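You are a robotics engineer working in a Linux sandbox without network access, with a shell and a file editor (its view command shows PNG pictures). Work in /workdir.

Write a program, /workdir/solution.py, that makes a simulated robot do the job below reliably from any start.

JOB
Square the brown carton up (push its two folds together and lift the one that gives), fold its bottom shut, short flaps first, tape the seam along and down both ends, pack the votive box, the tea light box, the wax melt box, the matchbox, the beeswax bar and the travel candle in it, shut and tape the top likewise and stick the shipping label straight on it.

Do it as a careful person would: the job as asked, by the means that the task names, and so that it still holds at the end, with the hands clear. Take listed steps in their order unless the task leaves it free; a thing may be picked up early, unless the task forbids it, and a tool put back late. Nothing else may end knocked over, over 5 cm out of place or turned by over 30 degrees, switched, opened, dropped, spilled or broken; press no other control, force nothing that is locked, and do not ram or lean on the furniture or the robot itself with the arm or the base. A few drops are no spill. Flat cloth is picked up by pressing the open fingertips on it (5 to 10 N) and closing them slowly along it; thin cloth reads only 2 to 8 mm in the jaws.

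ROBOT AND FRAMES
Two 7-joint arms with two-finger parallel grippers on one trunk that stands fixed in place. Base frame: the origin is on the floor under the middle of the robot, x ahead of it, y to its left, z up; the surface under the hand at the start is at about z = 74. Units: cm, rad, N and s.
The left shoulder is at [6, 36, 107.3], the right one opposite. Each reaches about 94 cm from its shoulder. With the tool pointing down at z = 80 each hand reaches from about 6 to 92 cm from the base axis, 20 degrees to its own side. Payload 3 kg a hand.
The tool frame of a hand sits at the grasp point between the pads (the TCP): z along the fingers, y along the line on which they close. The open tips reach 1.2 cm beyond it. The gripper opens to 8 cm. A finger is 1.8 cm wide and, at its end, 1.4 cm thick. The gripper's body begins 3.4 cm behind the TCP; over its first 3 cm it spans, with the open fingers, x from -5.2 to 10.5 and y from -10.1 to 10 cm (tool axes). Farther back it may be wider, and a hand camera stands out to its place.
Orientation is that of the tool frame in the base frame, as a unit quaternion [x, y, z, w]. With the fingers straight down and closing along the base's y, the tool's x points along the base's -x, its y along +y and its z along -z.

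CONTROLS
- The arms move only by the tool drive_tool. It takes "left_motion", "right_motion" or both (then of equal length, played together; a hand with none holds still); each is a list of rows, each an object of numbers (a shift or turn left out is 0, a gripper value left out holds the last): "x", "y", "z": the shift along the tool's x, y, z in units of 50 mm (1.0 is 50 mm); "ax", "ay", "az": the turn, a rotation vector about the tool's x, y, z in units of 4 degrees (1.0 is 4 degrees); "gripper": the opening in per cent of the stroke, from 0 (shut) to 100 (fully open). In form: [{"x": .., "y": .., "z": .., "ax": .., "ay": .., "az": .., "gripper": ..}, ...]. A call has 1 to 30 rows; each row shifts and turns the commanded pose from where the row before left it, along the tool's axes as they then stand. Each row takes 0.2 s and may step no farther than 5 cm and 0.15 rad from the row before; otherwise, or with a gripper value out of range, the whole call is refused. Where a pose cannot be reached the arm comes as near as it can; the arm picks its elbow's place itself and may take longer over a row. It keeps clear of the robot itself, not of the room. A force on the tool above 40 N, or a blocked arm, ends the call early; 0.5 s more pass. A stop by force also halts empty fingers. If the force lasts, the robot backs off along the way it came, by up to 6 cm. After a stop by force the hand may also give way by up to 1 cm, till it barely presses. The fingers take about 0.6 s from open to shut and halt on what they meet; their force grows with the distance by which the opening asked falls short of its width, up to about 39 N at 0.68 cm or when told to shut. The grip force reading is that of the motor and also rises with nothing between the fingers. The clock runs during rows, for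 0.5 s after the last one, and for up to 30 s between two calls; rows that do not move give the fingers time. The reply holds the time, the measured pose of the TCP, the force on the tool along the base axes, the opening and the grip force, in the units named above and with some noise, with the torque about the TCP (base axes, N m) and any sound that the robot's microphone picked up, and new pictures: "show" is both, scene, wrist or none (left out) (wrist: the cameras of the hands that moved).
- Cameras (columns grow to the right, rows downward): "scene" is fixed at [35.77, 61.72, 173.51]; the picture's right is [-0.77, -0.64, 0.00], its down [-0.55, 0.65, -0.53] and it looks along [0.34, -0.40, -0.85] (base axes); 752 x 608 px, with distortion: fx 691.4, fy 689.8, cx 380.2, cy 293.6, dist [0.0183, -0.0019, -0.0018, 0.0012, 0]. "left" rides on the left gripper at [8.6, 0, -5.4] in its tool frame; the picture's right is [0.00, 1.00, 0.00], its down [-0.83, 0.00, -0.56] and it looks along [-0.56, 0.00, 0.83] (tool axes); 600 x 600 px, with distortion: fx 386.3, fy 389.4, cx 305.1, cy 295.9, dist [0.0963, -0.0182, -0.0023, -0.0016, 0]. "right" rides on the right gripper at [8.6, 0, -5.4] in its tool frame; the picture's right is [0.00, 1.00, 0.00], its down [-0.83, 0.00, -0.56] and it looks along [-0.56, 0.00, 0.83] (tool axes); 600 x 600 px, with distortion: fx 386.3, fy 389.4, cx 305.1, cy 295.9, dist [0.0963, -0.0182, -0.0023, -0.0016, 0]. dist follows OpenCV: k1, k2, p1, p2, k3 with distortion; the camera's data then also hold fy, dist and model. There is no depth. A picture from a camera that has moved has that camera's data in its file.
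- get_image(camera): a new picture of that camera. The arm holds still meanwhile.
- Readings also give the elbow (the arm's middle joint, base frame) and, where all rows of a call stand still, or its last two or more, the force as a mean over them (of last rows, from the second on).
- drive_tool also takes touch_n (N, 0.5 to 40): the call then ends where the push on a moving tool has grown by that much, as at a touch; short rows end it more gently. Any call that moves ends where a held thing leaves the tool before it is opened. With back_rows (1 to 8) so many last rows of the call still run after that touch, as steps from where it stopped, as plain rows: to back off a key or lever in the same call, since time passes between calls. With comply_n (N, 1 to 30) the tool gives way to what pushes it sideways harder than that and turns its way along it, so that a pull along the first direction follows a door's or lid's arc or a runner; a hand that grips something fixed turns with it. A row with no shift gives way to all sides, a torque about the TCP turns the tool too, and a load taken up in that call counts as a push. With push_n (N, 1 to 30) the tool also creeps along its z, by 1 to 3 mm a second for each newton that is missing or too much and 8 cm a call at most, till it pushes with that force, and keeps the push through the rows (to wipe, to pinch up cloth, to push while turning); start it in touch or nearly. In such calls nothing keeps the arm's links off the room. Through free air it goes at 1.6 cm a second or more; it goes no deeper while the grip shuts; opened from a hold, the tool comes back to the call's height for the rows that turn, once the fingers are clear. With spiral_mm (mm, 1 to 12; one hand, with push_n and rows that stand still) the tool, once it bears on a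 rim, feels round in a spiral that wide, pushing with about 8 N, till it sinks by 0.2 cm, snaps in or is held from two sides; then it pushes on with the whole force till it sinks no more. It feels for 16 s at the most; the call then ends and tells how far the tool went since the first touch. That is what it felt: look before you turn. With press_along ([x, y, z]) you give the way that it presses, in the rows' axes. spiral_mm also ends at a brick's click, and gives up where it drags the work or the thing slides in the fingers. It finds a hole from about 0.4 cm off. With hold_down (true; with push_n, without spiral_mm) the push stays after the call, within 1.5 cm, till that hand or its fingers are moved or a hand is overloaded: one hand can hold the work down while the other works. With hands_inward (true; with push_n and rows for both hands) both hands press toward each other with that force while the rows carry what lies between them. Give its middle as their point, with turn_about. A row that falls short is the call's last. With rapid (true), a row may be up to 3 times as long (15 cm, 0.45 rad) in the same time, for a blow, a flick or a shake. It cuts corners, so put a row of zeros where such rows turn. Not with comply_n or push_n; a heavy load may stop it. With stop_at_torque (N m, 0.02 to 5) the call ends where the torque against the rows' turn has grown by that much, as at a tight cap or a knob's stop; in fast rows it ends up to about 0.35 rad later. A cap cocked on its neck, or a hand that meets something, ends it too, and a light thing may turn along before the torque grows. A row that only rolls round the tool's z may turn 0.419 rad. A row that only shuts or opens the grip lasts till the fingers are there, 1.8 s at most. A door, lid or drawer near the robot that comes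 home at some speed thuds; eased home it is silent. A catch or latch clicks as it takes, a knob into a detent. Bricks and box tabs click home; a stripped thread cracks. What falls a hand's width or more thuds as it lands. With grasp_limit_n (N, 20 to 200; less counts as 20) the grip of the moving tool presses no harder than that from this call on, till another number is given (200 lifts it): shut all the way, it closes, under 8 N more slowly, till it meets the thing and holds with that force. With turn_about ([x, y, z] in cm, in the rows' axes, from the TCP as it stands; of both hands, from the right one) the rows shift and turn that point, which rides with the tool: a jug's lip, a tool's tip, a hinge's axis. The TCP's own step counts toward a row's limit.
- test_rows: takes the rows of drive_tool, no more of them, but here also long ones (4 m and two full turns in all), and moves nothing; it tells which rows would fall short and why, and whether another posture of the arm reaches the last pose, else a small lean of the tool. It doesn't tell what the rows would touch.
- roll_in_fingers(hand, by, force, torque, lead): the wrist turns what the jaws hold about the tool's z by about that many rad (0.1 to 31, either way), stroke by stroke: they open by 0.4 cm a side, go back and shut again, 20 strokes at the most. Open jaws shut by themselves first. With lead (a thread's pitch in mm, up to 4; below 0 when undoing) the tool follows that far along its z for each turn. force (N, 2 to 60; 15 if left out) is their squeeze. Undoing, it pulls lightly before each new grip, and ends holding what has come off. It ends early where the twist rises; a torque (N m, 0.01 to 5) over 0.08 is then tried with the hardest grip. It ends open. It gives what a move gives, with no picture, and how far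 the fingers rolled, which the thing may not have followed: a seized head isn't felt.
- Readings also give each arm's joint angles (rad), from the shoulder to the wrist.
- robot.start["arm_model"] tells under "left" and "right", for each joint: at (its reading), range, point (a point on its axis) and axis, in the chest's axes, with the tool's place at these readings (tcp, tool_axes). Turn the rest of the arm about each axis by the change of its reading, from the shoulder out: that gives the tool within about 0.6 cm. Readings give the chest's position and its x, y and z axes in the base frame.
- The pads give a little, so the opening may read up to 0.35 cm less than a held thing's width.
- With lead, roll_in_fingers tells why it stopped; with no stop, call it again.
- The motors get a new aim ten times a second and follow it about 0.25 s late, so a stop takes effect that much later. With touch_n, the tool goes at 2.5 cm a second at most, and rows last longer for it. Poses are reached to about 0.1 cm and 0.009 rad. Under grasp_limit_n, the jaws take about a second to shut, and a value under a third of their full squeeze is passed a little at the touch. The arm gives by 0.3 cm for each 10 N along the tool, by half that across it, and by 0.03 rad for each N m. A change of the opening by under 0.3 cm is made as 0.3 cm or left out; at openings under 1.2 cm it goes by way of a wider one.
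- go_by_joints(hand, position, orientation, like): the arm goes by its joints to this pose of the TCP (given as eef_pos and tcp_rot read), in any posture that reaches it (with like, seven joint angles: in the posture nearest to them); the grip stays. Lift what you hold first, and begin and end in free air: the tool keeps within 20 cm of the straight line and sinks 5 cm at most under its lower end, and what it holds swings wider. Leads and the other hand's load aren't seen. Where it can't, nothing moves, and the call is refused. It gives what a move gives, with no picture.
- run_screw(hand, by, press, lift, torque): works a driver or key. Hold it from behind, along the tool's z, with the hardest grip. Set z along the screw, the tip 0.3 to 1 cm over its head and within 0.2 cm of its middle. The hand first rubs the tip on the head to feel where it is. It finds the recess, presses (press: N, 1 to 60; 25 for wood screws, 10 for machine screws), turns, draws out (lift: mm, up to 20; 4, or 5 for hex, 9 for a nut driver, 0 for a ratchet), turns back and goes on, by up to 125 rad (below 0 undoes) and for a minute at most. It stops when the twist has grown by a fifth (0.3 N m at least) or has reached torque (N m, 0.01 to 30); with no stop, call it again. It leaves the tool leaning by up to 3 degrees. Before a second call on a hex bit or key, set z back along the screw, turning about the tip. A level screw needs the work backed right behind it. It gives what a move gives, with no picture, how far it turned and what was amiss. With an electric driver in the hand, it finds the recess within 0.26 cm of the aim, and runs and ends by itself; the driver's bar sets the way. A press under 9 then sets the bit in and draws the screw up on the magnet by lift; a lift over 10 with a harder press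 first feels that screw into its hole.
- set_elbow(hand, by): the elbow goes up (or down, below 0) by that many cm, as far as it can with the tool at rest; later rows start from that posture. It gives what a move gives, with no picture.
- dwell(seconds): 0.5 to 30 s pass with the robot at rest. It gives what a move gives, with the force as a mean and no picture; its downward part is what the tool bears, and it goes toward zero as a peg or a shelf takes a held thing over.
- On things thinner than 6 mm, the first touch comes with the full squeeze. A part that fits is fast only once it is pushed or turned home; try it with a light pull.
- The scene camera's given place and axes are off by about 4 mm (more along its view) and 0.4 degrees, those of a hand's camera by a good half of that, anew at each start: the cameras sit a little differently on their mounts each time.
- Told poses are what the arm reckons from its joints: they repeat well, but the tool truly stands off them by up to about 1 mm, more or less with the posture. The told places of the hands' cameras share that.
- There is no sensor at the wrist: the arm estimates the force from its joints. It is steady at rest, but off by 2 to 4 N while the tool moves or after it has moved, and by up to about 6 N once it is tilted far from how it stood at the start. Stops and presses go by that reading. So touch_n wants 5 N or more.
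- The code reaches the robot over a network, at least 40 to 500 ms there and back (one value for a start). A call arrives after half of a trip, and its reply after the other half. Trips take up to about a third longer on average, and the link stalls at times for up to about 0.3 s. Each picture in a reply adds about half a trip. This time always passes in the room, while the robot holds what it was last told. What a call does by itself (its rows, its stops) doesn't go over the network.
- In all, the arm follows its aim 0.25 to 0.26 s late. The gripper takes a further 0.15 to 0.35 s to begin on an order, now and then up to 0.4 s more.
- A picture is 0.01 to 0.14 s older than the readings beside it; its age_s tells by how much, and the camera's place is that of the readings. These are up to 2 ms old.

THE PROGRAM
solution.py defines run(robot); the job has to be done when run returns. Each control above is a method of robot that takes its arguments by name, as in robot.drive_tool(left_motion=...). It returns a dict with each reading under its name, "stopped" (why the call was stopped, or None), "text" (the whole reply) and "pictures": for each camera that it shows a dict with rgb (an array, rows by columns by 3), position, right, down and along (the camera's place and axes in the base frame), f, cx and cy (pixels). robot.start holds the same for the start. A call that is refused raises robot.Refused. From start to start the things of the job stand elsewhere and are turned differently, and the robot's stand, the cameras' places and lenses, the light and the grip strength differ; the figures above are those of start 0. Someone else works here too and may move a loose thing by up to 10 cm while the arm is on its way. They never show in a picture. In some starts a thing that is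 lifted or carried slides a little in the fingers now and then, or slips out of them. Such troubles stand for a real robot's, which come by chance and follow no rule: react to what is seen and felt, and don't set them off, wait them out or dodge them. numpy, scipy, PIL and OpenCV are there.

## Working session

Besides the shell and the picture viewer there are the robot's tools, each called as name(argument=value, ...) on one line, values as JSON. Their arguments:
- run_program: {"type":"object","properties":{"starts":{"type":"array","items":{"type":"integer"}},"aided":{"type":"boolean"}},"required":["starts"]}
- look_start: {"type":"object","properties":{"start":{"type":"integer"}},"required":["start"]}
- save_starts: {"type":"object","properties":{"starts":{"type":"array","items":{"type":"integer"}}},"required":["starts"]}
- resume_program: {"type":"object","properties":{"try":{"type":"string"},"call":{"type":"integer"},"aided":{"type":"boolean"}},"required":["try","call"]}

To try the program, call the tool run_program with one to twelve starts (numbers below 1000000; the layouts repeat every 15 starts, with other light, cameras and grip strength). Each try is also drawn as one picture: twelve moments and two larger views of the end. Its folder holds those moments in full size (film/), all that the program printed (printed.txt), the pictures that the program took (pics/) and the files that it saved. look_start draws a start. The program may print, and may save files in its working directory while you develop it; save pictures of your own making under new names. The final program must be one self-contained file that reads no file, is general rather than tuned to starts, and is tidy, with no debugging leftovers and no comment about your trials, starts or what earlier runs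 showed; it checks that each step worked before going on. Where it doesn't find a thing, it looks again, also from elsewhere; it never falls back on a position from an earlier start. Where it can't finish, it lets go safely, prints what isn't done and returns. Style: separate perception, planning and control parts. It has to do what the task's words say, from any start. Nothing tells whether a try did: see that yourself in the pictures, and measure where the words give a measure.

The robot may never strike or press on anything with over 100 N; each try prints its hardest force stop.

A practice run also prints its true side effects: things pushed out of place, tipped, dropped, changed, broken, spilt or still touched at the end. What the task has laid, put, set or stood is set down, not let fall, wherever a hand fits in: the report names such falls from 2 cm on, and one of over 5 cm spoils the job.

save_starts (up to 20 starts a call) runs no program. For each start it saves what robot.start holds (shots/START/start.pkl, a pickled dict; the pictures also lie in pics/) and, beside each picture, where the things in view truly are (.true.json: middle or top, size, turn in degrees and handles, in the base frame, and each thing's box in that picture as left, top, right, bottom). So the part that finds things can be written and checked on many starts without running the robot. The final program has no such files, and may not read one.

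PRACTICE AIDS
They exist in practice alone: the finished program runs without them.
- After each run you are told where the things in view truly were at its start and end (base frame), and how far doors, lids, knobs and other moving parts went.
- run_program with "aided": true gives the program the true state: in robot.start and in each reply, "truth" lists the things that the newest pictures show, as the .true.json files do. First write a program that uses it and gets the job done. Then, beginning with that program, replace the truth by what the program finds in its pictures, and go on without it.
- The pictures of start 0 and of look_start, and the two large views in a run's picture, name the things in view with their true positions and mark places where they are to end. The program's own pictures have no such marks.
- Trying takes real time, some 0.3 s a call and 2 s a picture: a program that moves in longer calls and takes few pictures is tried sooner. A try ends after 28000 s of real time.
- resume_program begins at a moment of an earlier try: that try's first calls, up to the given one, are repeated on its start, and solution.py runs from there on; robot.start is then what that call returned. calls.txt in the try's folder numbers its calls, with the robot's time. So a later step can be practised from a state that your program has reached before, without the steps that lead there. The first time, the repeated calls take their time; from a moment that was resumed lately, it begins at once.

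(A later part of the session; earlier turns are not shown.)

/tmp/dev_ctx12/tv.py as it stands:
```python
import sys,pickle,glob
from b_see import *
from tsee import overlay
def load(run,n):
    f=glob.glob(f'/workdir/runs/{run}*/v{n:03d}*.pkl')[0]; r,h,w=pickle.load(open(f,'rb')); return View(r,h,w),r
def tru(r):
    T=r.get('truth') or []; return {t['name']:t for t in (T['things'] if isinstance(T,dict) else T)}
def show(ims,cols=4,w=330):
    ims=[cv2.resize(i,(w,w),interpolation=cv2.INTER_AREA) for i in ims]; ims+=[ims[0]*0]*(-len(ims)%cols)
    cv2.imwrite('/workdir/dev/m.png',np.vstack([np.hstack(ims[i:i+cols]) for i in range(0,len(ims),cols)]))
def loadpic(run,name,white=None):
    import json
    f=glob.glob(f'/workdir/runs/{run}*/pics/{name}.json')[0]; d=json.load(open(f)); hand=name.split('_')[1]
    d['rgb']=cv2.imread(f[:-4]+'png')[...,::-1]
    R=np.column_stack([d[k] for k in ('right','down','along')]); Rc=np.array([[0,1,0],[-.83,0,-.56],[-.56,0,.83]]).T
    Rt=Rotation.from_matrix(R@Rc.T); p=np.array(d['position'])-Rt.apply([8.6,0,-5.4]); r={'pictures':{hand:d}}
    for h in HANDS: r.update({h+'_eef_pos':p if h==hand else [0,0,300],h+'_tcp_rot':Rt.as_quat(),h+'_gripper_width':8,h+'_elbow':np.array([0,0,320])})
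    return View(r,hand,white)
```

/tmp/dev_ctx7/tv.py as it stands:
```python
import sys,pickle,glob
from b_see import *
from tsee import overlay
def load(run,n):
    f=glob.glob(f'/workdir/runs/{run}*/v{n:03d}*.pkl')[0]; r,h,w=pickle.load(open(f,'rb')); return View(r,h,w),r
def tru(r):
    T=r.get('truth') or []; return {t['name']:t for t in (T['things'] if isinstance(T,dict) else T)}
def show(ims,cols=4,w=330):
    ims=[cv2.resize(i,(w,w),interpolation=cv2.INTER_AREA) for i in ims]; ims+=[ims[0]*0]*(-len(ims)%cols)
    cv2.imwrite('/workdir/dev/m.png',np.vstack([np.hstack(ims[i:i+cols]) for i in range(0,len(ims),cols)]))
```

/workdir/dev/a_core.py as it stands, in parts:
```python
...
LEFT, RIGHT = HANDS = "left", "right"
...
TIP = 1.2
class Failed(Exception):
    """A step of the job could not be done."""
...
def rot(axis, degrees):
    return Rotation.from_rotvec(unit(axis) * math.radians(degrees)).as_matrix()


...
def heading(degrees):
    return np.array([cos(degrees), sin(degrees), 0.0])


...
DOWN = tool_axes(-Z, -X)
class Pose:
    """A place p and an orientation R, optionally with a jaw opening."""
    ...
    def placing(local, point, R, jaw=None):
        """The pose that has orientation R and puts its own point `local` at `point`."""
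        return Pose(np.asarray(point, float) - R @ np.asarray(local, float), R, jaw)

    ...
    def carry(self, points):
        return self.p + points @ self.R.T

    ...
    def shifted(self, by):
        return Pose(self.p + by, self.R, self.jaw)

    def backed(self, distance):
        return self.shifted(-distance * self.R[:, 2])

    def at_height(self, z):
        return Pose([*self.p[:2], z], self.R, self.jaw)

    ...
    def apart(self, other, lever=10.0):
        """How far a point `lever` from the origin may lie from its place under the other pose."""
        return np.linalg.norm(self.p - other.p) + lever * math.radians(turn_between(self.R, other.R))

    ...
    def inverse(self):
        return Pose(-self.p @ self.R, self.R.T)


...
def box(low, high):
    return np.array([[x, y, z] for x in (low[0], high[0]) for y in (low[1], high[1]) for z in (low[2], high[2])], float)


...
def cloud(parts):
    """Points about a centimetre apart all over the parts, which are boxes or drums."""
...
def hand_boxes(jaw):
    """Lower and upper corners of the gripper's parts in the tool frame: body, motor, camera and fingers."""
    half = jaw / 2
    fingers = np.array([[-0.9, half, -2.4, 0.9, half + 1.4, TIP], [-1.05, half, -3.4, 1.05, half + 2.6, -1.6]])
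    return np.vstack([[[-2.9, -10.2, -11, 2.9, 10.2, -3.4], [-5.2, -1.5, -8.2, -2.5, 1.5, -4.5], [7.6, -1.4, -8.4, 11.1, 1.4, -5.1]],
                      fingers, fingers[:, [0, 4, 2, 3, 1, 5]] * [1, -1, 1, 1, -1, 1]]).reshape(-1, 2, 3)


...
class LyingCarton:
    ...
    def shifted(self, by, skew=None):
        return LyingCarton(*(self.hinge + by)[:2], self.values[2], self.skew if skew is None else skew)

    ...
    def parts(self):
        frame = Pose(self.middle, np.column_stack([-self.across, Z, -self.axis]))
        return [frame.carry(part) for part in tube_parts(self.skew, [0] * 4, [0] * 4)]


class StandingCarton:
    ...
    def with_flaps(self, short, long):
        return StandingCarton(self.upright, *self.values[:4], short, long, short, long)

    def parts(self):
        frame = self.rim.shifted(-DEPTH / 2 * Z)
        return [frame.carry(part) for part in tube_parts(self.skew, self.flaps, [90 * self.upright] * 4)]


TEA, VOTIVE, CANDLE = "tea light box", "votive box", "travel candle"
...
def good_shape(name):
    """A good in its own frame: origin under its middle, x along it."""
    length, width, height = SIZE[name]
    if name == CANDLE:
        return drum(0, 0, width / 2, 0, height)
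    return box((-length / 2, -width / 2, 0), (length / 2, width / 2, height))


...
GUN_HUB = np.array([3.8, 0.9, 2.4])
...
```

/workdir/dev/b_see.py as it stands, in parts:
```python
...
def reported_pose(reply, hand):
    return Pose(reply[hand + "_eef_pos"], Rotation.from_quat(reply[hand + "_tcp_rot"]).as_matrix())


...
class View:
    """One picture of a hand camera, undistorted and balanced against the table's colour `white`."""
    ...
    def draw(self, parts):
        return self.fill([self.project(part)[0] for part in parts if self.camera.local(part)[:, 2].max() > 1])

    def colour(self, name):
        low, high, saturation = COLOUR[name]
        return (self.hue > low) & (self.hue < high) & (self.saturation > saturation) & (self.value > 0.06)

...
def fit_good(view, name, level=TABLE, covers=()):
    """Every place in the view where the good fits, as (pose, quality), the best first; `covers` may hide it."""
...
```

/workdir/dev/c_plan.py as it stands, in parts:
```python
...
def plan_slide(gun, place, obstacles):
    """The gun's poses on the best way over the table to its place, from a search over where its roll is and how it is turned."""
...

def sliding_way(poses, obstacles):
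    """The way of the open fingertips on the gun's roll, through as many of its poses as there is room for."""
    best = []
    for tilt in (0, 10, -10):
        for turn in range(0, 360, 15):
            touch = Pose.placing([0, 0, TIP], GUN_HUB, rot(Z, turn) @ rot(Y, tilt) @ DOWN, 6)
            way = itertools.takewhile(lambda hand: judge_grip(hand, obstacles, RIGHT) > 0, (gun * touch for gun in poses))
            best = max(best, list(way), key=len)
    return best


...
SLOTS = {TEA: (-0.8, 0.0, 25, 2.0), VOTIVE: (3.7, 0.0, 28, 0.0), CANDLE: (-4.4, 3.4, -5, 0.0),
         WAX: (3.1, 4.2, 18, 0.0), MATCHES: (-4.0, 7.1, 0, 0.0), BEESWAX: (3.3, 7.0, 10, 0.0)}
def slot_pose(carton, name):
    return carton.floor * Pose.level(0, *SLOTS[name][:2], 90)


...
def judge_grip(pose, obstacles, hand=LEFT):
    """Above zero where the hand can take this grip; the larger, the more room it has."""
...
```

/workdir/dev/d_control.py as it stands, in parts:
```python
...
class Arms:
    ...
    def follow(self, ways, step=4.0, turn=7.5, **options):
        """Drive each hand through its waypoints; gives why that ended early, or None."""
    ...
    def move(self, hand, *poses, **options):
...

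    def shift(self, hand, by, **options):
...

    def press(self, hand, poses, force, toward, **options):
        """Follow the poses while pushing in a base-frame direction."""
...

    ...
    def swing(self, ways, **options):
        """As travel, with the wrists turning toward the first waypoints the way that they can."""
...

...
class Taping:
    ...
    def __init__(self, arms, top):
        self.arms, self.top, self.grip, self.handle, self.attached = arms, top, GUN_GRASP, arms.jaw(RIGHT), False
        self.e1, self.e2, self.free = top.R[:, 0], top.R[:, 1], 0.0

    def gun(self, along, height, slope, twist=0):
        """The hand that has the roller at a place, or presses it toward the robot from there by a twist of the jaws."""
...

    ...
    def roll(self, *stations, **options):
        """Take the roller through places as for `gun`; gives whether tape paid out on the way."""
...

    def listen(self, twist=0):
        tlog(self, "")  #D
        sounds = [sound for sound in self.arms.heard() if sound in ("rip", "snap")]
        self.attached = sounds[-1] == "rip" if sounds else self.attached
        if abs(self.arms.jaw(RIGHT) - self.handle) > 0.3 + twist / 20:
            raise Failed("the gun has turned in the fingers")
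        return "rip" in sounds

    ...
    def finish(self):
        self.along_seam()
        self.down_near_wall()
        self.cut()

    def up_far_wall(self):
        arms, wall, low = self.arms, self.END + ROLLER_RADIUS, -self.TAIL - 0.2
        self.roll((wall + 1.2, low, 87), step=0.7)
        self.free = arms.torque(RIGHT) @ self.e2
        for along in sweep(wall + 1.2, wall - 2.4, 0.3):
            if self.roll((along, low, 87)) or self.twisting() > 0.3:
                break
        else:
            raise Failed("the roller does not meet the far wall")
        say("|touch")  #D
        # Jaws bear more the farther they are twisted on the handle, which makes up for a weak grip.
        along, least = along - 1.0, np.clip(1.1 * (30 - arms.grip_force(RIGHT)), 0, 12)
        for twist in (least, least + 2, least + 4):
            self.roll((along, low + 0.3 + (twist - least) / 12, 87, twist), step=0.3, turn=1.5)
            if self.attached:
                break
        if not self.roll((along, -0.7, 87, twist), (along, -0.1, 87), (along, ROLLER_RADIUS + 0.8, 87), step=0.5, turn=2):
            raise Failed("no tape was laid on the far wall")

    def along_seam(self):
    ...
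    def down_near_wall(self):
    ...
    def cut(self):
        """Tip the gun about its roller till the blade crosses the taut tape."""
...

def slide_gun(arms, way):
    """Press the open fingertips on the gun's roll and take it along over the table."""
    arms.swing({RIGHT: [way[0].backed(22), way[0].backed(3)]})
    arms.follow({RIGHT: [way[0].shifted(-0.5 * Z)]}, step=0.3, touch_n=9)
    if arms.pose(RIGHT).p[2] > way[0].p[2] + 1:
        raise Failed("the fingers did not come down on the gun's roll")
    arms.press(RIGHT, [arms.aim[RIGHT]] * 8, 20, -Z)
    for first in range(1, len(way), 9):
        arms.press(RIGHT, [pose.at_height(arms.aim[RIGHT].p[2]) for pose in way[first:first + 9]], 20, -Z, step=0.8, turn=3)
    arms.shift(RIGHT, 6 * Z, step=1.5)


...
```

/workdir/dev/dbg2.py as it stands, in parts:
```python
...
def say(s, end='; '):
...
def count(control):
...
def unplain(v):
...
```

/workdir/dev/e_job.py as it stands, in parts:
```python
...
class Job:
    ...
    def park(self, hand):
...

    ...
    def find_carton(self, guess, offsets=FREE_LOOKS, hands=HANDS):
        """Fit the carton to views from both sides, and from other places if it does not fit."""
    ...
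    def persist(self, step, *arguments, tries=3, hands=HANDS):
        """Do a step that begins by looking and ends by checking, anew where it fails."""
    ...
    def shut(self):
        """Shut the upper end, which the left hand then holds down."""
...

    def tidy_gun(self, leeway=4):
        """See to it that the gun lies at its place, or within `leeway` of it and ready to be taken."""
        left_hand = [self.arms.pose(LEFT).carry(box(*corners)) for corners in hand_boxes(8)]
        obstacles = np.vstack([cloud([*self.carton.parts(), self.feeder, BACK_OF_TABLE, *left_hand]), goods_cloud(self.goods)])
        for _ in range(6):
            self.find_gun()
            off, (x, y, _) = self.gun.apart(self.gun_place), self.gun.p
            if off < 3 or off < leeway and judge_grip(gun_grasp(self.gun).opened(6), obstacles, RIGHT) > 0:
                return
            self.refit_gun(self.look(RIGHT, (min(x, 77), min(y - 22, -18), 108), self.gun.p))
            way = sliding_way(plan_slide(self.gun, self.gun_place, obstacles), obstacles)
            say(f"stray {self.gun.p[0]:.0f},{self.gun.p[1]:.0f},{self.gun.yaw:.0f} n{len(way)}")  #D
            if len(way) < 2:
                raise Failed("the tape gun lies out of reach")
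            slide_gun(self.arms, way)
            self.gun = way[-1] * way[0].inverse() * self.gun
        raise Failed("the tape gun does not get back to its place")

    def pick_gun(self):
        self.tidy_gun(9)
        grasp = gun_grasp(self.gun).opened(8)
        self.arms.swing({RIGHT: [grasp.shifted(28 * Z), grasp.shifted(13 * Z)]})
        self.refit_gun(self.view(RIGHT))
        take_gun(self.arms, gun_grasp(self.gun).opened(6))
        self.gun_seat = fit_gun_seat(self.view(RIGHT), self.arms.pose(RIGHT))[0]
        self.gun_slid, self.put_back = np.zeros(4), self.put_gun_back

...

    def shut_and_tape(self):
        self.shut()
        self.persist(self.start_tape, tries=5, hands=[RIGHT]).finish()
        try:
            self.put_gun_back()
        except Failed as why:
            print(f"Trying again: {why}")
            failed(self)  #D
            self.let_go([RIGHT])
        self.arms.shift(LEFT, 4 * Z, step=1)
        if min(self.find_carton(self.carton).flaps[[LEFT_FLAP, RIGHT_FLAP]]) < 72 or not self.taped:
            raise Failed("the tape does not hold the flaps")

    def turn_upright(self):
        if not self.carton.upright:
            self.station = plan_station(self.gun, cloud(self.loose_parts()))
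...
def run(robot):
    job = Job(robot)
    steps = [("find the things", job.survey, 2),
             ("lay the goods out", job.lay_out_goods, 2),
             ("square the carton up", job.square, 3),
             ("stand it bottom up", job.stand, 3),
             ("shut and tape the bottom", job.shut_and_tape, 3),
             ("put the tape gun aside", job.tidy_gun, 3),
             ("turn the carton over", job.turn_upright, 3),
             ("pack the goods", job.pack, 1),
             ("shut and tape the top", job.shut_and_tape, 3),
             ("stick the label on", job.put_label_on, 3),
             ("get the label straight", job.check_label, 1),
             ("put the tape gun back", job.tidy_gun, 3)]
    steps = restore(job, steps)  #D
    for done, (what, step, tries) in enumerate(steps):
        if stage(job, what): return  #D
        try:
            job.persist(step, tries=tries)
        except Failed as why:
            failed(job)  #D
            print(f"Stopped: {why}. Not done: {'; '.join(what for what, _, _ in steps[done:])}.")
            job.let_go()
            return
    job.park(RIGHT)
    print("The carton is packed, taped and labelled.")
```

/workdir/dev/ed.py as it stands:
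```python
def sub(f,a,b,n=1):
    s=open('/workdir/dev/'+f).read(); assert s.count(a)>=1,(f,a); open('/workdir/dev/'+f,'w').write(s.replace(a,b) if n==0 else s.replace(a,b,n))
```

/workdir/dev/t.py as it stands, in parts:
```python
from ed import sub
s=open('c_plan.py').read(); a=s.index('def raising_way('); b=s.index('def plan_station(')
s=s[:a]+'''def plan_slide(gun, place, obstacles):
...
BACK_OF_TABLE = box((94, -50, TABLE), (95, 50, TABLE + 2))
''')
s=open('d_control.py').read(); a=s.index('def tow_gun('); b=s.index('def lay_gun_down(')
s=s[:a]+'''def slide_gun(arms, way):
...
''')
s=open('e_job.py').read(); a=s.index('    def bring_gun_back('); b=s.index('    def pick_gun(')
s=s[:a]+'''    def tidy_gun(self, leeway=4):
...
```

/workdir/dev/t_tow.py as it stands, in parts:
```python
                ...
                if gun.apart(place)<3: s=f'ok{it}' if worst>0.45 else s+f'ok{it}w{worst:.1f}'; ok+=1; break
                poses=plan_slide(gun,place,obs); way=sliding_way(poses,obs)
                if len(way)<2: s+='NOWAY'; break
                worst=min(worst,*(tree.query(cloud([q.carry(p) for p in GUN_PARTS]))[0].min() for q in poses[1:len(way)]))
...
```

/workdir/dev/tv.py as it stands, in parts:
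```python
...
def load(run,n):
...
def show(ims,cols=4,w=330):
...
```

View /workdir/runs/094_start38/film.png

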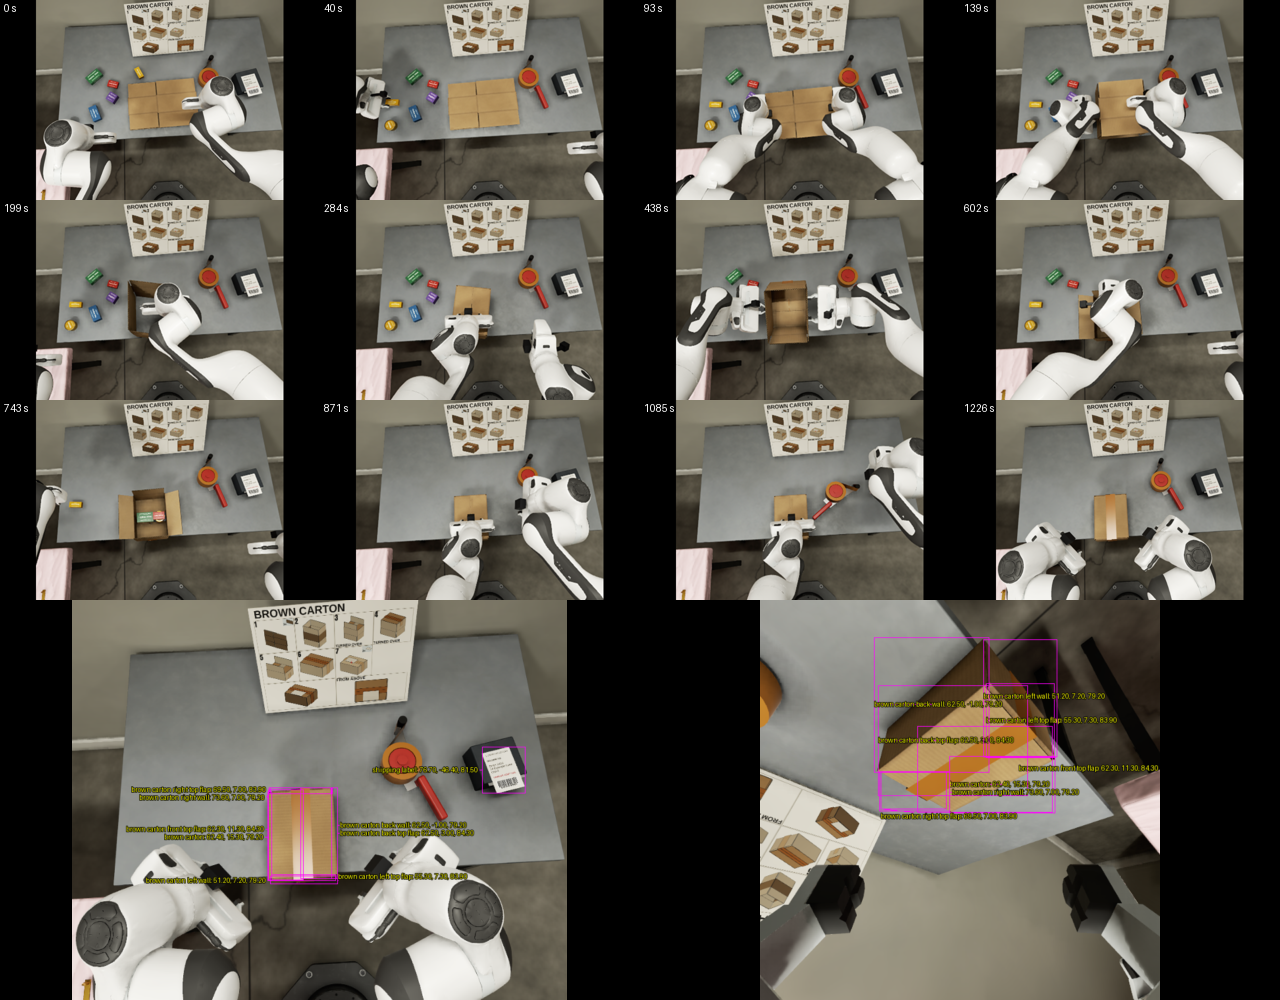

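```bash
cd /workdir/runs; for d in 08[5-9]* 09*; do [ -f $d/log.txt ] && grep -oE '\|touch; [^|]*\|top; [^|]*\|near[^|]*\|cut; [^;]*' $d/log.txt | sed -E 's/T-?[0-9.]+F-?[0-9]+//g; s/\|touch; //; s/ +/ /g' | cut -c1-230 | sed "s/^/${d#0} /; s/start//"; done | tail -42
```

```text
89_16 12.0,-4.9 11.5,0.1rr 11.1,2.0 |top; 10.4,0.9 10.0,0.9 9.3,0.9 4.7,0.9r -10.3,1.0rrrrr |near; -13.6,1.2 -13.7,-0.5 -12.4,-1.3r -12.4,-5.0r |cut; -12.3,-5.2 -12.2,-5.0 -12.4,-5.2s gun-0.0
89_16 12.0,-4.9r 11.6,0.0rr 11.1,2.0 |top; 10.3,1.0 10.1,0.9 9.3,0.9 4.8,0.9r -10.3,1.0rrrrr |near; -13.7,1.2 -13.6,-0.2 -12.4,-1.0r -12.3,-5.0r |cut; -12.3,-5.3srsrsrsr -12.2,-5.1srsrsr -12.4,-5.3srsrs gun-0.0
89_17 8.9,-4.3w2.5r 11.0,-0.1w2.3r slide-1.5,-4q0.8; 10.9,2.0 |top; 10.5,0.9 10.2,0.6 9.3,0.3 5.1,0.1sr -10.3,0.9rrrr |near; -13.6,1.0 -13.6,-0.6 -12.6,-1.4r -12.6,-5.0r |cut; -12.4,-5.1 -12.3,-5.0 -12.5,-5.0s slide-0.4,-7q1.0
89_17 9.1,-4.4w2.5r 11.1,0.0w2.3r slide-1.2,-2q0.9; 11.0,2.0 |top; 10.5,0.9 10.2,0.7 9.5,0.4 5.1,0.2sr -10.2,0.9rrrrr |near; -13.4,1.0 -13.5,-0.7 -12.5,-0.7r -12.4,-5.7r |cut; -12.3,-5.7 -12.2,-5.6 -12.2,-5.8s slide-0.3,-6q1.0
89_28 12.4,-4.9r 12.2,0.1rr 11.5,2.0 |top; 10.5,1.2 10.3,1.2 9.3,1.2r 4.9,1.2r -10.2,1.0rrrrrr |near; -13.6,1.0 -13.7,-0.6 -11.3,-1.5r -11.3,-5.0r |cut; -11.1,-5.3 -11.0,-5.2 -11.2,-5.2s gun-0.1
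89_28 12.5,-4.8r 12.3,0.0r 11.7,2.0 |top; 10.4,1.2r 10.1,1.2 9.2,1.3 4.8,1.2r -10.4,1.1rrrrrr |near; -13.7,1.0 -13.7,-0.4 -11.6,-1.2r -11.6,-5.0r |cut; -11.4,-5.3sr -11.3,-5.2 -11.5,-5.3s slide-0.3,-3q1.0
89_29 8.5,-4.3w2.6r 11.4,-0.1r slide-2.1,-2q0.9; 11.4,2.0 |top; 10.5,0.8 10.2,0.5 9.5,0.2 5.2,-0.1 -10.2,0.8srrrrrr |near; -13.5,0.8 -13.5,-0.7 -12.3,-1.6r -12.2,-4.9r |cut; -11.8,-5.0 -11.6,-4.8 -11.8,-5.0s slide-2.1,-2q0.9
89_29 8.5,-4.1w2.7r 11.7,-0.1r slide-1.1,-2q0.9; 11.4,2.0 |top; 10.5,0.9 10.3,0.7 9.4,0.4 5.0,0.4r -10.3,0.9rrrrrr |near; -13.6,0.9 -13.5,-0.8 -12.0,-1.5r -12.0,-4.9r |cut; -11.6,-5.0 -11.5,-5.0 -11.7,-5.0s slide-2.0,-2q0.9
90_15 10.4,-4.7w2.4r 11.1,2.0r |top; 10.3,1.0 10.0,1.0r 9.2,1.0r 4.8,1.0r -10.3,1.1rrrrrr |near; -13.6,1.2 -13.7,-0.4 -12.5,-1.1r -12.4,-5.0r |cut; -12.2,-5.1 -12.1,-5.1 -12.2,-5.2s gun-0.1
90_15 10.5,-4.8w2.4r 11.1,2.0r |top; 10.3,0.9 10.2,0.9r 9.4,0.9 5.0,0.9r -10.0,1.1rrrrrr |near; -13.5,0.9 -13.6,-0.6 -12.5,-1.4r -12.5,-5.0r |cut; -12.3,-5.2srsrsrsr -12.3,-5.2 -12.4,-5.1s slide-0.1,-2q0.9
91_17 8.7,-4.5w2.6r 10.8,1.9r |top; 10.4,1.4r 10.1,1.4 9.3,1.4 4.9,1.4r -10.2,1.0rrrrr |near; -13.5,0.9 -13.6,-0.6 -12.6,-1.3r -12.5,-5.1r |cut; -12.3,-5.1 -12.1,-5.1 -12.2,-5.1s slide-0.7,-5q0.9
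91_17 8.8,-4.4w2.6r 10.7,1.9rr |top; 10.4,1.4 10.1,1.4 9.2,1.4 4.9,1.4r -10.2,1.0rrrrrr |near; -13.6,0.9 -13.6,-0.4 -12.7,-1.2r -12.7,-4.9r |cut; -12.5,-5.2srsr -12.4,-5.1 -12.5,-5.1s slide-0.5,0q1.0
91_29 8.5,-4.3w2.6r 11.2,1.9rr |top; 10.6,1.4r 10.2,1.4 9.5,1.4 4.9,1.4r -10.1,1.0rrrrrr |near; -13.5,0.8 -13.4,-0.6 -12.2,-1.4r -12.2,-5.0r |cut; -11.9,-5.0 -11.7,-4.9 -11.8,-5.1s slide-0.7,-1q1.0
91_29 8.3,-4.2w2.6r 11.1,1.9r |top; 10.5,1.5r 10.1,1.4 9.4,1.5 4.9,1.5r -10.3,1.0rrrrrr |near; -13.6,0.9 -13.6,-0.6 -12.3,-1.4r -12.3,-5.0r |cut; -11.9,-5.1sr -11.8,-5.0 -11.9,-5.1s slide-0.7,-2q1.0
91_34 12.1,-4.9r 11.3,2.0rr |top; 10.2,0.9 10.0,0.8 9.2,0.8r 4.8,0.9r -10.5,1.0rrrrrr |near; -13.7,1.2 -13.9,-0.5 -12.7,-1.2r -12.7,-5.0r |cut; -12.6,-5.1 -12.5,-5.0 -12.6,-5.1s gun0.0
91_34 12.0,-4.9r 11.1,2.1rr |top; 10.4,1.1 10.1,1.1 9.4,1.1 4.9,1.1r -10.4,1.0rrrrrr |near; -13.7,1.1 -13.8,-0.5 -12.5,-1.3r -12.5,-5.0r |cut; -12.4,-5.2 -12.3,-5.2 -12.5,-5.2s gun-0.1
91_35 11.8,-4.9r 10.8,2.1rr |top; 10.3,1.1 10.1,1.1 9.3,1.1 4.8,1.1r -10.4,1.0rrrrrr |near; -13.7,1.2 -13.7,-0.5 -12.4,-1.3r -12.4,-5.1r |cut; -12.4,-5.4 -12.3,-5.3 -12.4,-5.3s gun0.1
91_35 11.8,-4.9r 10.9,2.0rr |top; 10.2,1.1 9.9,1.1 9.1,1.1 4.6,1.1r -10.5,1.0rrrrr |near; -13.9,1.0 -13.9,-0.6 -12.6,-1.2r -12.6,-5.2r |cut; -12.5,-5.4sr -12.5,-5.4 -12.6,-5.4s gun-0.1
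91_37 12.0,-5.0r 11.1,2.0r |top; 10.4,1.4r 10.1,1.4 9.3,1.4r 5.0,1.4r -10.0,1.1rrrrrr |near; -13.5,0.9 -13.6,-0.6 -12.3,-1.4r -12.3,-5.0r |cut; -12.2,-5.0 -12.1,-5.0 -12.2,-5.1s gun-0.0
91_37 11.9,-4.9sr 11.1,2.1rr |top; 10.4,1.5 10.0,1.5 9.3,1.5 4.8,1.5r -10.3,1.1rrrrrr |near; -13.6,1.1 -13.6,-0.3 -12.2,-1.1r -12.2,-5.0r |cut; -12.1,-5.3srsrsr -12.0,-5.2srsr -12.2,-5.3s gun0.1
91_38 9.4,-4.4w2.5r 11.1,2.0r |top; 10.6,1.7r 10.1,1.7 9.4,1.8 5.0,1.7r -10.2,1.1rrrrrr |near; -13.6,1.0 -13.6,-0.6 -13.1,-1.3r -13.1,-5.1r |cut; -12.8,-5.0 -12.8,-4.9 -12.7,-5.0 -12.9,-5.1s slide-1.2,-0q1.0
91_39 12.2,-4.8r 11.2,2.1rr |top; 10.4,0.9 10.1,0.8 9.3,0.7 4.8,0.7r -10.5,1.1rrrrrr |near; -13.5,1.3 -13.7,-0.3 -12.6,-1.1r -12.5,-5.0r |cut; -12.5,-5.2 -12.5,-5.2 -12.6,-5.2s gun-0.1
91_39 12.1,-4.8 11.1,2.0rr |top; 10.4,1.0 10.1,0.8 9.3,0.7 4.8,0.7r -10.4,1.0rrrrrr |near; -13.7,1.2 -13.7,-0.2 -12.7,-0.9r -12.6,-5.1r |cut; -12.7,-5.3sr -12.6,-5.3srsrsrsr -12.7,-5.3srsrs gun-0.0
94_38 9.5,-4.5w2.5r 11.3,2.0sr |top; c0.1 10.3,2.2r 10.3,2.2 9.6,2.1 5.1,2.2r -9.7,1.0rrrrrr |near; -13.3,0.7 -13.4,-1.0 -12.1,-1.3r P1 P6 -12.1,-5.0r |cut; -11.9,-5.0srsrsrsr -11.8,-5.0 -11.9,-5.1s !186 return_gun<put_gun_back: stopped
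```

```bash
cd /workdir/dev; ls ../runs | tail -15 | tr '\n' ' '; ls ../runs/091_start39 | tr '\n' ' ' | cut -c1-1200; echo; cat last.py; cat rp; df -h /workdir | tail -1; nproc
```

```text
089_start17 089_start28 089_start29 090_start15 091_start17 091_start29 091_start34 091_start35 091_start36 091_start37 091_start38 091_start39 092_start38 093_start38 094_start38 calls.txt film.png log.txt printed.txt solution.py state0.pkl state106.pkl state13.pkl state201.pkl state203.pkl state227.pkl state32.pkl state428.pkl state526.pkl state569.pkl state575.pkl state85.pkl v003r.pkl v005r.pkl v009l.pkl v011l.pkl v013l.pkl v015l.pkl v022l.pkl v032l.pkl v034l.pkl v036r.pkl v038l.pkl v039r.pkl v056l.pkl v060r.pkl v063l.pkl v064r.pkl v081l.pkl v085r.pkl v087l.pkl v089r.pkl v092l.pkl v093r.pkl v103l.pkl v106r.pkl v108l.pkl v110r.pkl v112l.pkl v113r.pkl v120l.pkl v125r.pkl v127l.pkl v128r.pkl v146r.pkl v148r.pkl v151r.pkl v154r.pkl v157r.pkl v185r.pkl v189r.pkl v197l.pkl v201r.pkl v203r.pkl v205l.pkl v207r.pkl v211l.pkl v212r.pkl v225l.pkl v227r.pkl v229l.pkl v231r.pkl v233l.pkl v234r.pkl v242l.pkl v246r.pkl v249l.pkl v252l.pkl v259l.pkl v269l.pkl v273l.pkl v275r.pkl v278l.pkl v280l.pkl v286l.pkl v295l.pkl v297l.pkl v303l.pkl v310l.pkl v314l.pkl v317l.pkl v324l.pkl v331l.pkl v335l.pkl v337l.pkl v343l.pkl v352l.pkl v355l.pkl v361l.pkl v368l.pkl v372l.pkl v376l.pkl v382l.pkl v392l.pkl v395l.pkl v402l.pkl v409l.pkl v413l.pkl v415l.pkl v421l.pkl v428l.pkl v432l.pkl v434r.pkl v436l.pkl v437r.pkl v445l.pkl v449r.pkl v451l.pkl v452r.pkl v470r.pkl v472r.pkl v474r.pk

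"""last.py RUN n1 n2 ... [cols w]: montage of kept views"""
from tv import *
run=sys.argv[1]; fs=sorted(glob.glob(f'/workdir/runs/{run}*/v*.pkl')); print([f.split('/')[-1][1:-4] for f in fs] if len(fs)<40 else '')
sel=[f for k in sys.argv[2].split(',') for f in ([fs[int(k[1:])]] if k[0]=='i' else [g for g in fs if g.split('/')[-1][1:4]==k.zfill(3)])]
ims=[]
for f in sel:
    r,h,w=pickle.load(open(f,'rb')); ims.append(np.ascontiguousarray(r['pictures'][h]['rgb'][...,::-1]))
show(ims,*map(int,sys.argv[3:]))
#!/bin/bash
cd /workdir/dev; PYTHONPATH=/workdir/dev:$PYTHONPATH python "$@"
/dev/vda        252G  6.0G   76G   8% /
2
```

```bash
cd /workdir/dev; cat > t_packed.py <<'E'
from tv import *
from c_plan import *
from b_see import *
from dbg2 import unplain
import re
ims=[]
for d in sorted(glob.glob('/workdir/runs/09[01]*')):
    log=open(d+'/log.txt').read(); m=re.search(r'\[(\d+)\] pack:',log); m2=re.findall(r'\[(\d+)\] shut:',log)
    if not m or len(m2)<2: continue
    a,b=int(m.group(1)),int(m2[1]); c=unplain(pickle.load(open(f'{d}/state{b}.pkl','rb')))['carton']; k=0; out=[]
    for f in sorted(glob.glob(d+'/v*l.pkl')):
        n=int(f[-8:-5])
        if not a<n<=b: continue
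        r,h,w=pickle.load(open(f,'rb')); p=reported_pose(r,LEFT)
        if abs(p.p[2]-101)<0.5 and np.linalg.norm((p.p-c.rim.p)[:2])<8 and r['left_finger_force']<5 or (k==0 and abs(p.p[2]-101)<0.5 and r['left_gripper_width']<1):
            if k>5: break
            name=list(SLOTS)[k]; k+=1; v=View(r,h,w)
            pose=slot_pose(c,name)
            if name==TEA: pose=pose.shifted(-2.7*c.rim.R[:,1])
            shape=pose.carry(good_shape(name)); top=v.draw([shape[shape[:,2]>pose.p[2]+1]]); vis=top&~v.hidden
            fits=fit_good(v,name,pose.p[2])
            out.append(f"{name[:3]} vis{vis.sum()/max(top.sum(),1):.1f} c{(v.colour(name)&vis).sum()/max(vis.sum(),1):.2f} q{fits[0][1] if fits else 0:.2f}")
            if d.endswith('39'):
                im=np.ascontiguousarray(np.clip(v.rgb*150,0,255).astype(np.uint8)[...,::-1]); cv2.drawContours(im,cv2.findContours(top.astype(np.uint8),0,1)[0],-1,(0,255,0),2); ims.append(im)
    print(d[-11:],' | '.join(out))
show(ims,3,400)
E
./rp t_packed.py
```

```text
090_start15 tea vis0.8 c0.72 q0.98 | vot vis1.0 c0.57 q0.77 | tra vis1.0 c0.63 q0.67 | wax vis1.0 c0.63 q0.75 | mat vis1.0 c0.96 q0.80 | bee vis1.0 c0.86 q0.93
091_start17 tea vis0.8 c0.75 q0.98 | vot vis1.0 c0.62 q0.94 | tra vis1.0 c0.56 q0.73 | wax vis1.0 c0.61 q0.78 | mat vis1.0 c0.93 q0.72 | bee vis1.0 c0.78 q0.96
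091_start29 tea vis0.8 c0.21 q0.00 | vot vis1.0 c0.60 q0.61 | tra vis1.0 c0.31 q0.78 | wax vis1.0 c0.28 q0.55 | mat vis1.0 c0.91 q0.40 | bee vis1.0 c0.39 q0.57
091_start34 tea vis0.8 c0.25 q0.00 | vot vis1.0 c0.39 q0.70 | tra vis1.0 c0.38 q0.76 | wax vis1.0 c0.26 q0.00 | mat vis1.0 c0.87 q0.43 | bee vis1.0 c0.43 q0.53
091_start35 tea vis0.8 c0.66 q0.96 | vot vis1.0 c0.54 q0.77 | tra vis1.0 c0.62 q0.86 | wax vis1.0 c0.65 q0.82 | mat vis1.0 c0.94 q0.40 | bee vis1.0 c0.79 q0.93
091_start37 tea vis0.8 c0.23 q0.00 | vot vis1.0 c0.51 q0.70 | tra vis1.0 c0.42 q0.83 | wax vis1.0 c0.28 q0.00 | mat vis1.0 c0.90 q0.40 | bee vis1.0 c0.34 q0.58
091_start38 tea vis0.8 c0.28 q0.00 | vot vis1.0 c0.53 q0.61 | tra vis1.0 c0.31 q0.78 | wax vis1.0 c0.30 q0.00 | mat vis1.0 c0.91 q0.73 | bee vis1.0 c0.40 q0.60
091_start39 tea vis0.8 c0.16 q0.00 | vot vis1.0 c0.52 q0.60 | tra vis1.0 c0.39 q0.82 | wax vis1.0 c0.22 q0.00 | mat vis1.0 c0.89 q0.41 | bee vis1.0 c0.40 q0.61
```

View /workdir/dev/m.png

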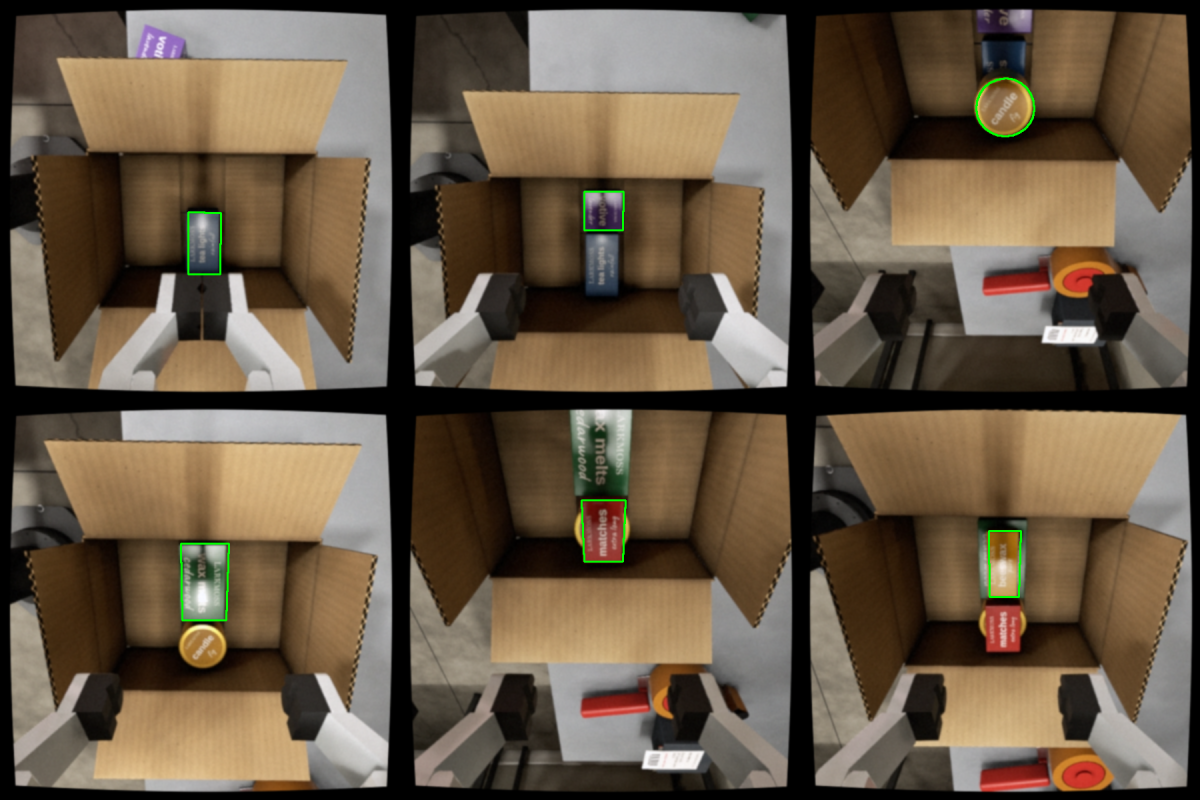

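```bash
cd /workdir/runs; cat 0[6-9]*/log.txt 2>/dev/null | grep -oE '![0-9]+ [a-z_<]+: stopped in row [0-9]+ \((left|right) hand\): the held thing left' | sed -E 's/![0-9]+ //; s/: stopped in row [0-9]+//; s/: the held.*//' | sort | uniq -c | sort -rn; echo; grep -hE 'left the tool|slipped' 0[6-9]*/log.txt | grep FAILED | grep -vE 'gun|approach' | sed -E 's/stopped in row [0-9]+ \(left hand\): the held thing left the tool; the comm[a-z]*//; s/R\[.*//; s/:[0-9]+//g' | cut -c1-150 | tail -30; ls -d 0[6-9]* | wc -l
```

```text
      6 tow_gun<bring_gun_back (right hand)
      5 approach<bring_gun (right hand)
      3 rise<pack_good<pack (left hand)
      3 grasp_good (left hand)
      1 up_far_wall<lay (right hand)
      1 shut_and_tape (right hand)
      1 set_down<move_good (left hand)
      1 return_gun<put_gun_back (right hand)
      1 return_gun<bring_gun_back (right hand)
      1 carry_gun (right hand)
      1 carry<pack_good (left hand)
      1 carry<move_good (left hand)
      1 approach<start_tape (right hand)

FAILED@300 the travel candle slipped out of the fingers pack_good;  L[63.1,4.2,83.3]F[0,0,0]w0.0 
FAILED@461 stopped in row 3 (right hand): the held thing left the tool; the comma shut_and_tape move;  L[60.0,7.9,85.9]F[-6,5,26]w8.0 
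FAILED@315 the votive box slipped out of the fingers pack_good;  L[61.1,15.0,80.4]F[2,-2,-4]w0.0 
FAILED@368 the wax melt box slipped out of the fingers pack_good;  L[61.1,14.6,83.2]F[1,-1,-5]w0.0 
FAILED@17  move_good pick grasp_good shift move;  L[88.1,45.4,80.1]F[-1,-1,0]w3.8 
FAILED@18 the wax melt box slipped out of the fingers <lambda> drop_off;  L[89.0,45.4,79.5]F[-1,1,1]w1.0 
FAILED@423  pack_good pick grasp_good shift move;  L[65.4,44.8,80.4]F[1,0,1]w0.4 
FAILED@315  carry travel;  L[76.2,46.0,90.2]F[0,0,1]w0.1 
FAILED@315  pack_good carry travel;  L[76.2,46.0,90.2]F[0,0,1]w0.1 
FAILED@351  pack_good pick grasp_good shift move;  L[71.8,51.6,79.5]F[1,1,0]w3.9 
FAILED@20  move_good carry travel;  L[90.4,22.8,80.1]F[-3,0,1]w2.1 
FAILED@407  pack_good ready_grip move_good set_down travel;  L[63.9,45.9,82.9]F[-4,0,0]w1.2 
67
```

```bash
cd /workdir/dev; cat > /tmp/e1.py <<'E'
from ed import sub
sub('c_plan.py','''    for tilt in (0, 10, -10):
        for turn in range(0, 360, 15):
            touch = Pose.placing([0, 0, TIP], GUN_HUB, rot(Z, turn) @ rot(Y, tilt) @ DOWN, 6)
''','''    for tilt, off, jaw in ((0, 0, 6), (10, 0, 6), (-10, 0, 6), (11, 3.6, 3.5), (-11, -3.6, 3.5)):
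        for turn in range(0, 360, 15):
            touch = Pose.placing([0, 0, TIP], GUN_HUB + off * heading(turn), rot(Z, turn) @ rot(Y, tilt) @ DOWN, jaw)
''')
sub('d_control.py','''        self.e1, self.e2, self.free = top.R[:, 0], top.R[:, 1], 0.0
''','''        self.e1, self.e2, self.free, self.snaps, self.whole = top.R[:, 0], top.R[:, 1], 0.0, 0, False
''')
sub('d_control.py','''        self.attached = sounds[-1] == "rip" if sounds else self.attached
''','''        self.attached = sounds[-1] == "rip" if sounds else self.attached
        self.snaps += sounds.count("snap")
''')
sub('d_control.py','''        self.along_seam()
        self.down_near_wall()
        self.cut()
''','''        """Lay the rest of the strip; gives whether it is all in one piece."""
        self.along_seam()
        self.down_near_wall()
        whole = not self.snaps
        self.cut()
        return whole
''')
sub('d_control.py',', self.snaps, self.whole = top.R[:, 0], top.R[:, 1], 0.0, 0, False',', self.snaps = top.R[:, 0], top.R[:, 1], 0.0, 0')
sub('d_control.py','''                break
        if not self.roll((along, -0.7, 87, twist)''','''                break
        self.snaps = 0
        if not self.roll((along, -0.7, 87, twist)''')
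sub('e_job.py','''        self.persist(self.start_tape, tries=5, hands=[RIGHT]).finish()
''','''        whole = self.persist(self.start_tape, tries=5, hands=[RIGHT]).finish()
''')
sub('e_job.py','''            raise Failed("the tape does not hold the flaps")
''','''            raise Failed("the tape does not hold the flaps")
        if not whole:
            raise Failed("the tape tore on the way")
''')
sub('e_job.py','("shut and tape the bottom", job.shut_and_tape, 3)','("shut and tape the bottom", job.shut_and_tape, 5)')
sub('e_job.py','("shut and tape the top", job.shut_and_tape, 3)','("shut and tape the top", job.shut_and_tape, 5)')
E
./rp /tmp/e1.py; (./rp t_tow.py 0 > /tmp/t0.txt & ./rp t_tow.py 1 > /tmp/t1.txt; wait; cat /tmp/t0.txt /tmp/t1.txt | cut -c1-260)
```

```text
0 (81,-8,-132)>18/18ok1w0.2 (81,2,-92)NOWAY (70,-11,-21)>8/8ok1w0.2 (78,-5,-133)>22/22ok1w0.2 (84,1,-83)>3/24>21/22>2/2ok3w0.2 (74,-11,14)>7/7ok1w0.2
2 ok1 ok1 ok1 ok1 ok1 ok1
4 ok1 ok1 ok1 ok1 ok1 ok1
6 ok2 (79,9,-85)NOWAY ok1 ok1 (80,12,-73)NOWAY ok0
10 ok1 ok1 ok1 (84,6,-75)NOWAY ok1 ok1
26 30
1 ok1 ok1 ok1 ok1 ok2 ok1
3 (80,-11,-85)>15/15ok1w0.2 (83,5,-97)NOWAY (71,-29,-12)>7/7ok1w0.2 (84,-11,-96)>16/16ok1w0.2 (83,-5,-88)>20/20ok1w0.2 (68,-21,13)>9/9ok1w0.2
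5 (83,5,-82)NOWAY ok1 ok1 ok1 ok1 ok1
7 ok1 ok1 ok1 (84,3,-72)NOWAY ok1 ok1
11 ok2 ok1 ok1 ok1 ok1 ok1
27 30
```

```bash
cd /workdir/dev; cat > /tmp/e2.py <<'E'
from ed import sub
sub('c_plan.py','def sliding_way(poses, obstacles):','def sliding_way(hand, poses, obstacles):')
sub('c_plan.py','lambda hand: judge_grip(hand, obstacles, RIGHT) > 0','lambda pose: judge_grip(pose, obstacles, hand) > 0')
sub('d_control.py','''def slide_gun(arms, way):
    """Press the open fingertips on the gun's roll and take it along over the table."""
    arms.swing({RIGHT: [way[0].backed(22), way[0].backed(3)]})
    arms.follow({RIGHT: [way[0].shifted(-0.5 * Z)]}, step=0.3, touch_n=9)
    if arms.pose(RIGHT).p[2] > way[0].p[2] + 1:
        raise Failed("the fingers did not come down on the gun's roll")
    arms.press(RIGHT, [arms.aim[RIGHT]] * 8, 20, -Z)
    for first in range(1, len(way), 9):
        arms.press(RIGHT, [pose.at_height(arms.aim[RIGHT].p[2]) for pose in way[first:first + 9]], 20, -Z, step=0.8, turn=3)
    arms.shift(RIGHT, 6 * Z, step=1.5)
''','''def slide_gun(arms, hand, way):
    """Press the open fingertips on the gun's roll and take it along over the table."""
    arms.swing({hand: [way[0].backed(26), way[0].backed(3)]})
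    arms.follow({hand: [way[0].shifted(-0.5 * Z)]}, step=0.3, touch_n=9)
    if arms.pose(hand).p[2] > way[0].p[2] + 1:
        raise Failed("the fingers did not come down on the gun's roll")
    arms.press(hand, [arms.aim[hand]] * 8, 20, -Z)
    for first in range(1, len(way), 9):
        arms.press(hand, [pose.at_height(arms.aim[hand].p[2]) for pose in way[first:first + 9]], 20, -Z, step=0.8, turn=3)
    arms.move(hand, arms.aim[hand].backed(6), step=1.5)
''')
sub('e_job.py','''    def tidy_gun(self, leeway=4):
        """See to it that the gun lies at its place, or within `leeway` of it and ready to be taken."""
        left_hand = [self.arms.pose(LEFT).carry(box(*corners)) for corners in hand_boxes(8)]
''','''    def tidy_gun(self, leeway=4, left_free=True):
        """See to it that the gun lies at its place, or within `leeway` of it and ready to be taken."""
        left_hand = [] if left_free else [self.arms.pose(LEFT).carry(box(*corners)) for corners in hand_boxes(8)]
''')
sub('e_job.py','''            way = sliding_way(plan_slide(self.gun, self.gun_place, obstacles), obstacles)
            say(f"stray {self.gun.p[0]:.0f},{self.gun.p[1]:.0f},{self.gun.yaw:.0f} n{len(way)}")  #D
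            if len(way) < 2:
                raise Failed("the tape gun lies out of reach")
            slide_gun(self.arms, way)
            self.gun = way[-1] * way[0].inverse() * self.gun
''','''            poses = plan_slide(self.gun, self.gun_place, obstacles)
            hand, way = RIGHT, sliding_way(RIGHT, poses, obstacles)
            if len(way) < 2 and left_free:
                self.park(RIGHT)
                hand, way = LEFT, sliding_way(LEFT, poses, obstacles)
            say(f"stray {self.gun.p[0]:.0f},{self.gun.p[1]:.0f},{self.gun.yaw:.0f} n{len(way)}{hand[0]}")  #D
            if len(way) < 2:
                raise Failed("the tape gun lies out of reach")
            slide_gun(self.arms, hand, way)
            self.gun = poses[len(way) - 1]
            if hand == LEFT:
                self.park(LEFT)
''')
sub('e_job.py','        self.tidy_gun(9)\n','        self.tidy_gun(9, left_free=False)\n')
sub('e_job.py','''    def shut_and_tape(self):
        self.shut()
''','''    def shut_and_tape(self):
        if self.gun.apart(self.gun_place) > 9:
            self.find_carton(self.carton)
            self.tidy_gun(9)
        self.shut()
''')
sub('t_tow.py',"way=sliding_way(poses,obs)\n","way=sliding_way(RIGHT,poses,obs)\n                if len(way)<2: way=sliding_way(LEFT,poses,cloud([*c.with_flaps(70,40).parts(),feeder,BACK_OF_TABLE])); s+='L'\n")
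E
./rp /tmp/e2.py; (./rp t_tow.py 0 > /tmp/t0.txt & ./rp t_tow.py 1 > /tmp/t1.txt; wait; cat /tmp/t0.txt /tmp/t1.txt | cut -c1-260)
```

```text
0 (81,-8,-132)>18/18ok1w0.2 (81,2,-92)LNOWAY (70,-11,-21)>8/8ok1w0.2 (78,-5,-133)>22/22ok1w0.2 (84,1,-83)>3/24>21/22>2/2ok3w0.2 (74,-11,14)>7/7ok1w0.2
2 ok1 ok1 ok1 ok1 ok1 ok1
4 ok1 ok1 ok1 ok1 ok1 ok1
6 ok2 (79,9,-85)LNOWAY ok1 ok1 (80,12,-73)L>2/29LNOWAY ok0
10 ok1 ok1 ok1 (84,6,-75)LNOWAY ok1 ok1
26 30
1 ok1 ok1 ok1 ok1 ok2 ok1
3 (80,-11,-85)>15/15ok1w0.2 (83,5,-97)LNOWAY (71,-29,-12)>7/7ok1w0.2 (84,-11,-96)>16/16ok1w0.2 (83,-5,-88)>20/20ok1w0.2 (68,-21,13)>9/9ok1w0.2
5 (83,5,-82)LNOWAY ok1 ok1 ok1 ok1 ok1
7 ok1 ok1 ok1 (84,3,-72)LNOWAY ok1 ok1
11 ok2 ok1 ok1 ok1 ok1 ok1
27 30
```

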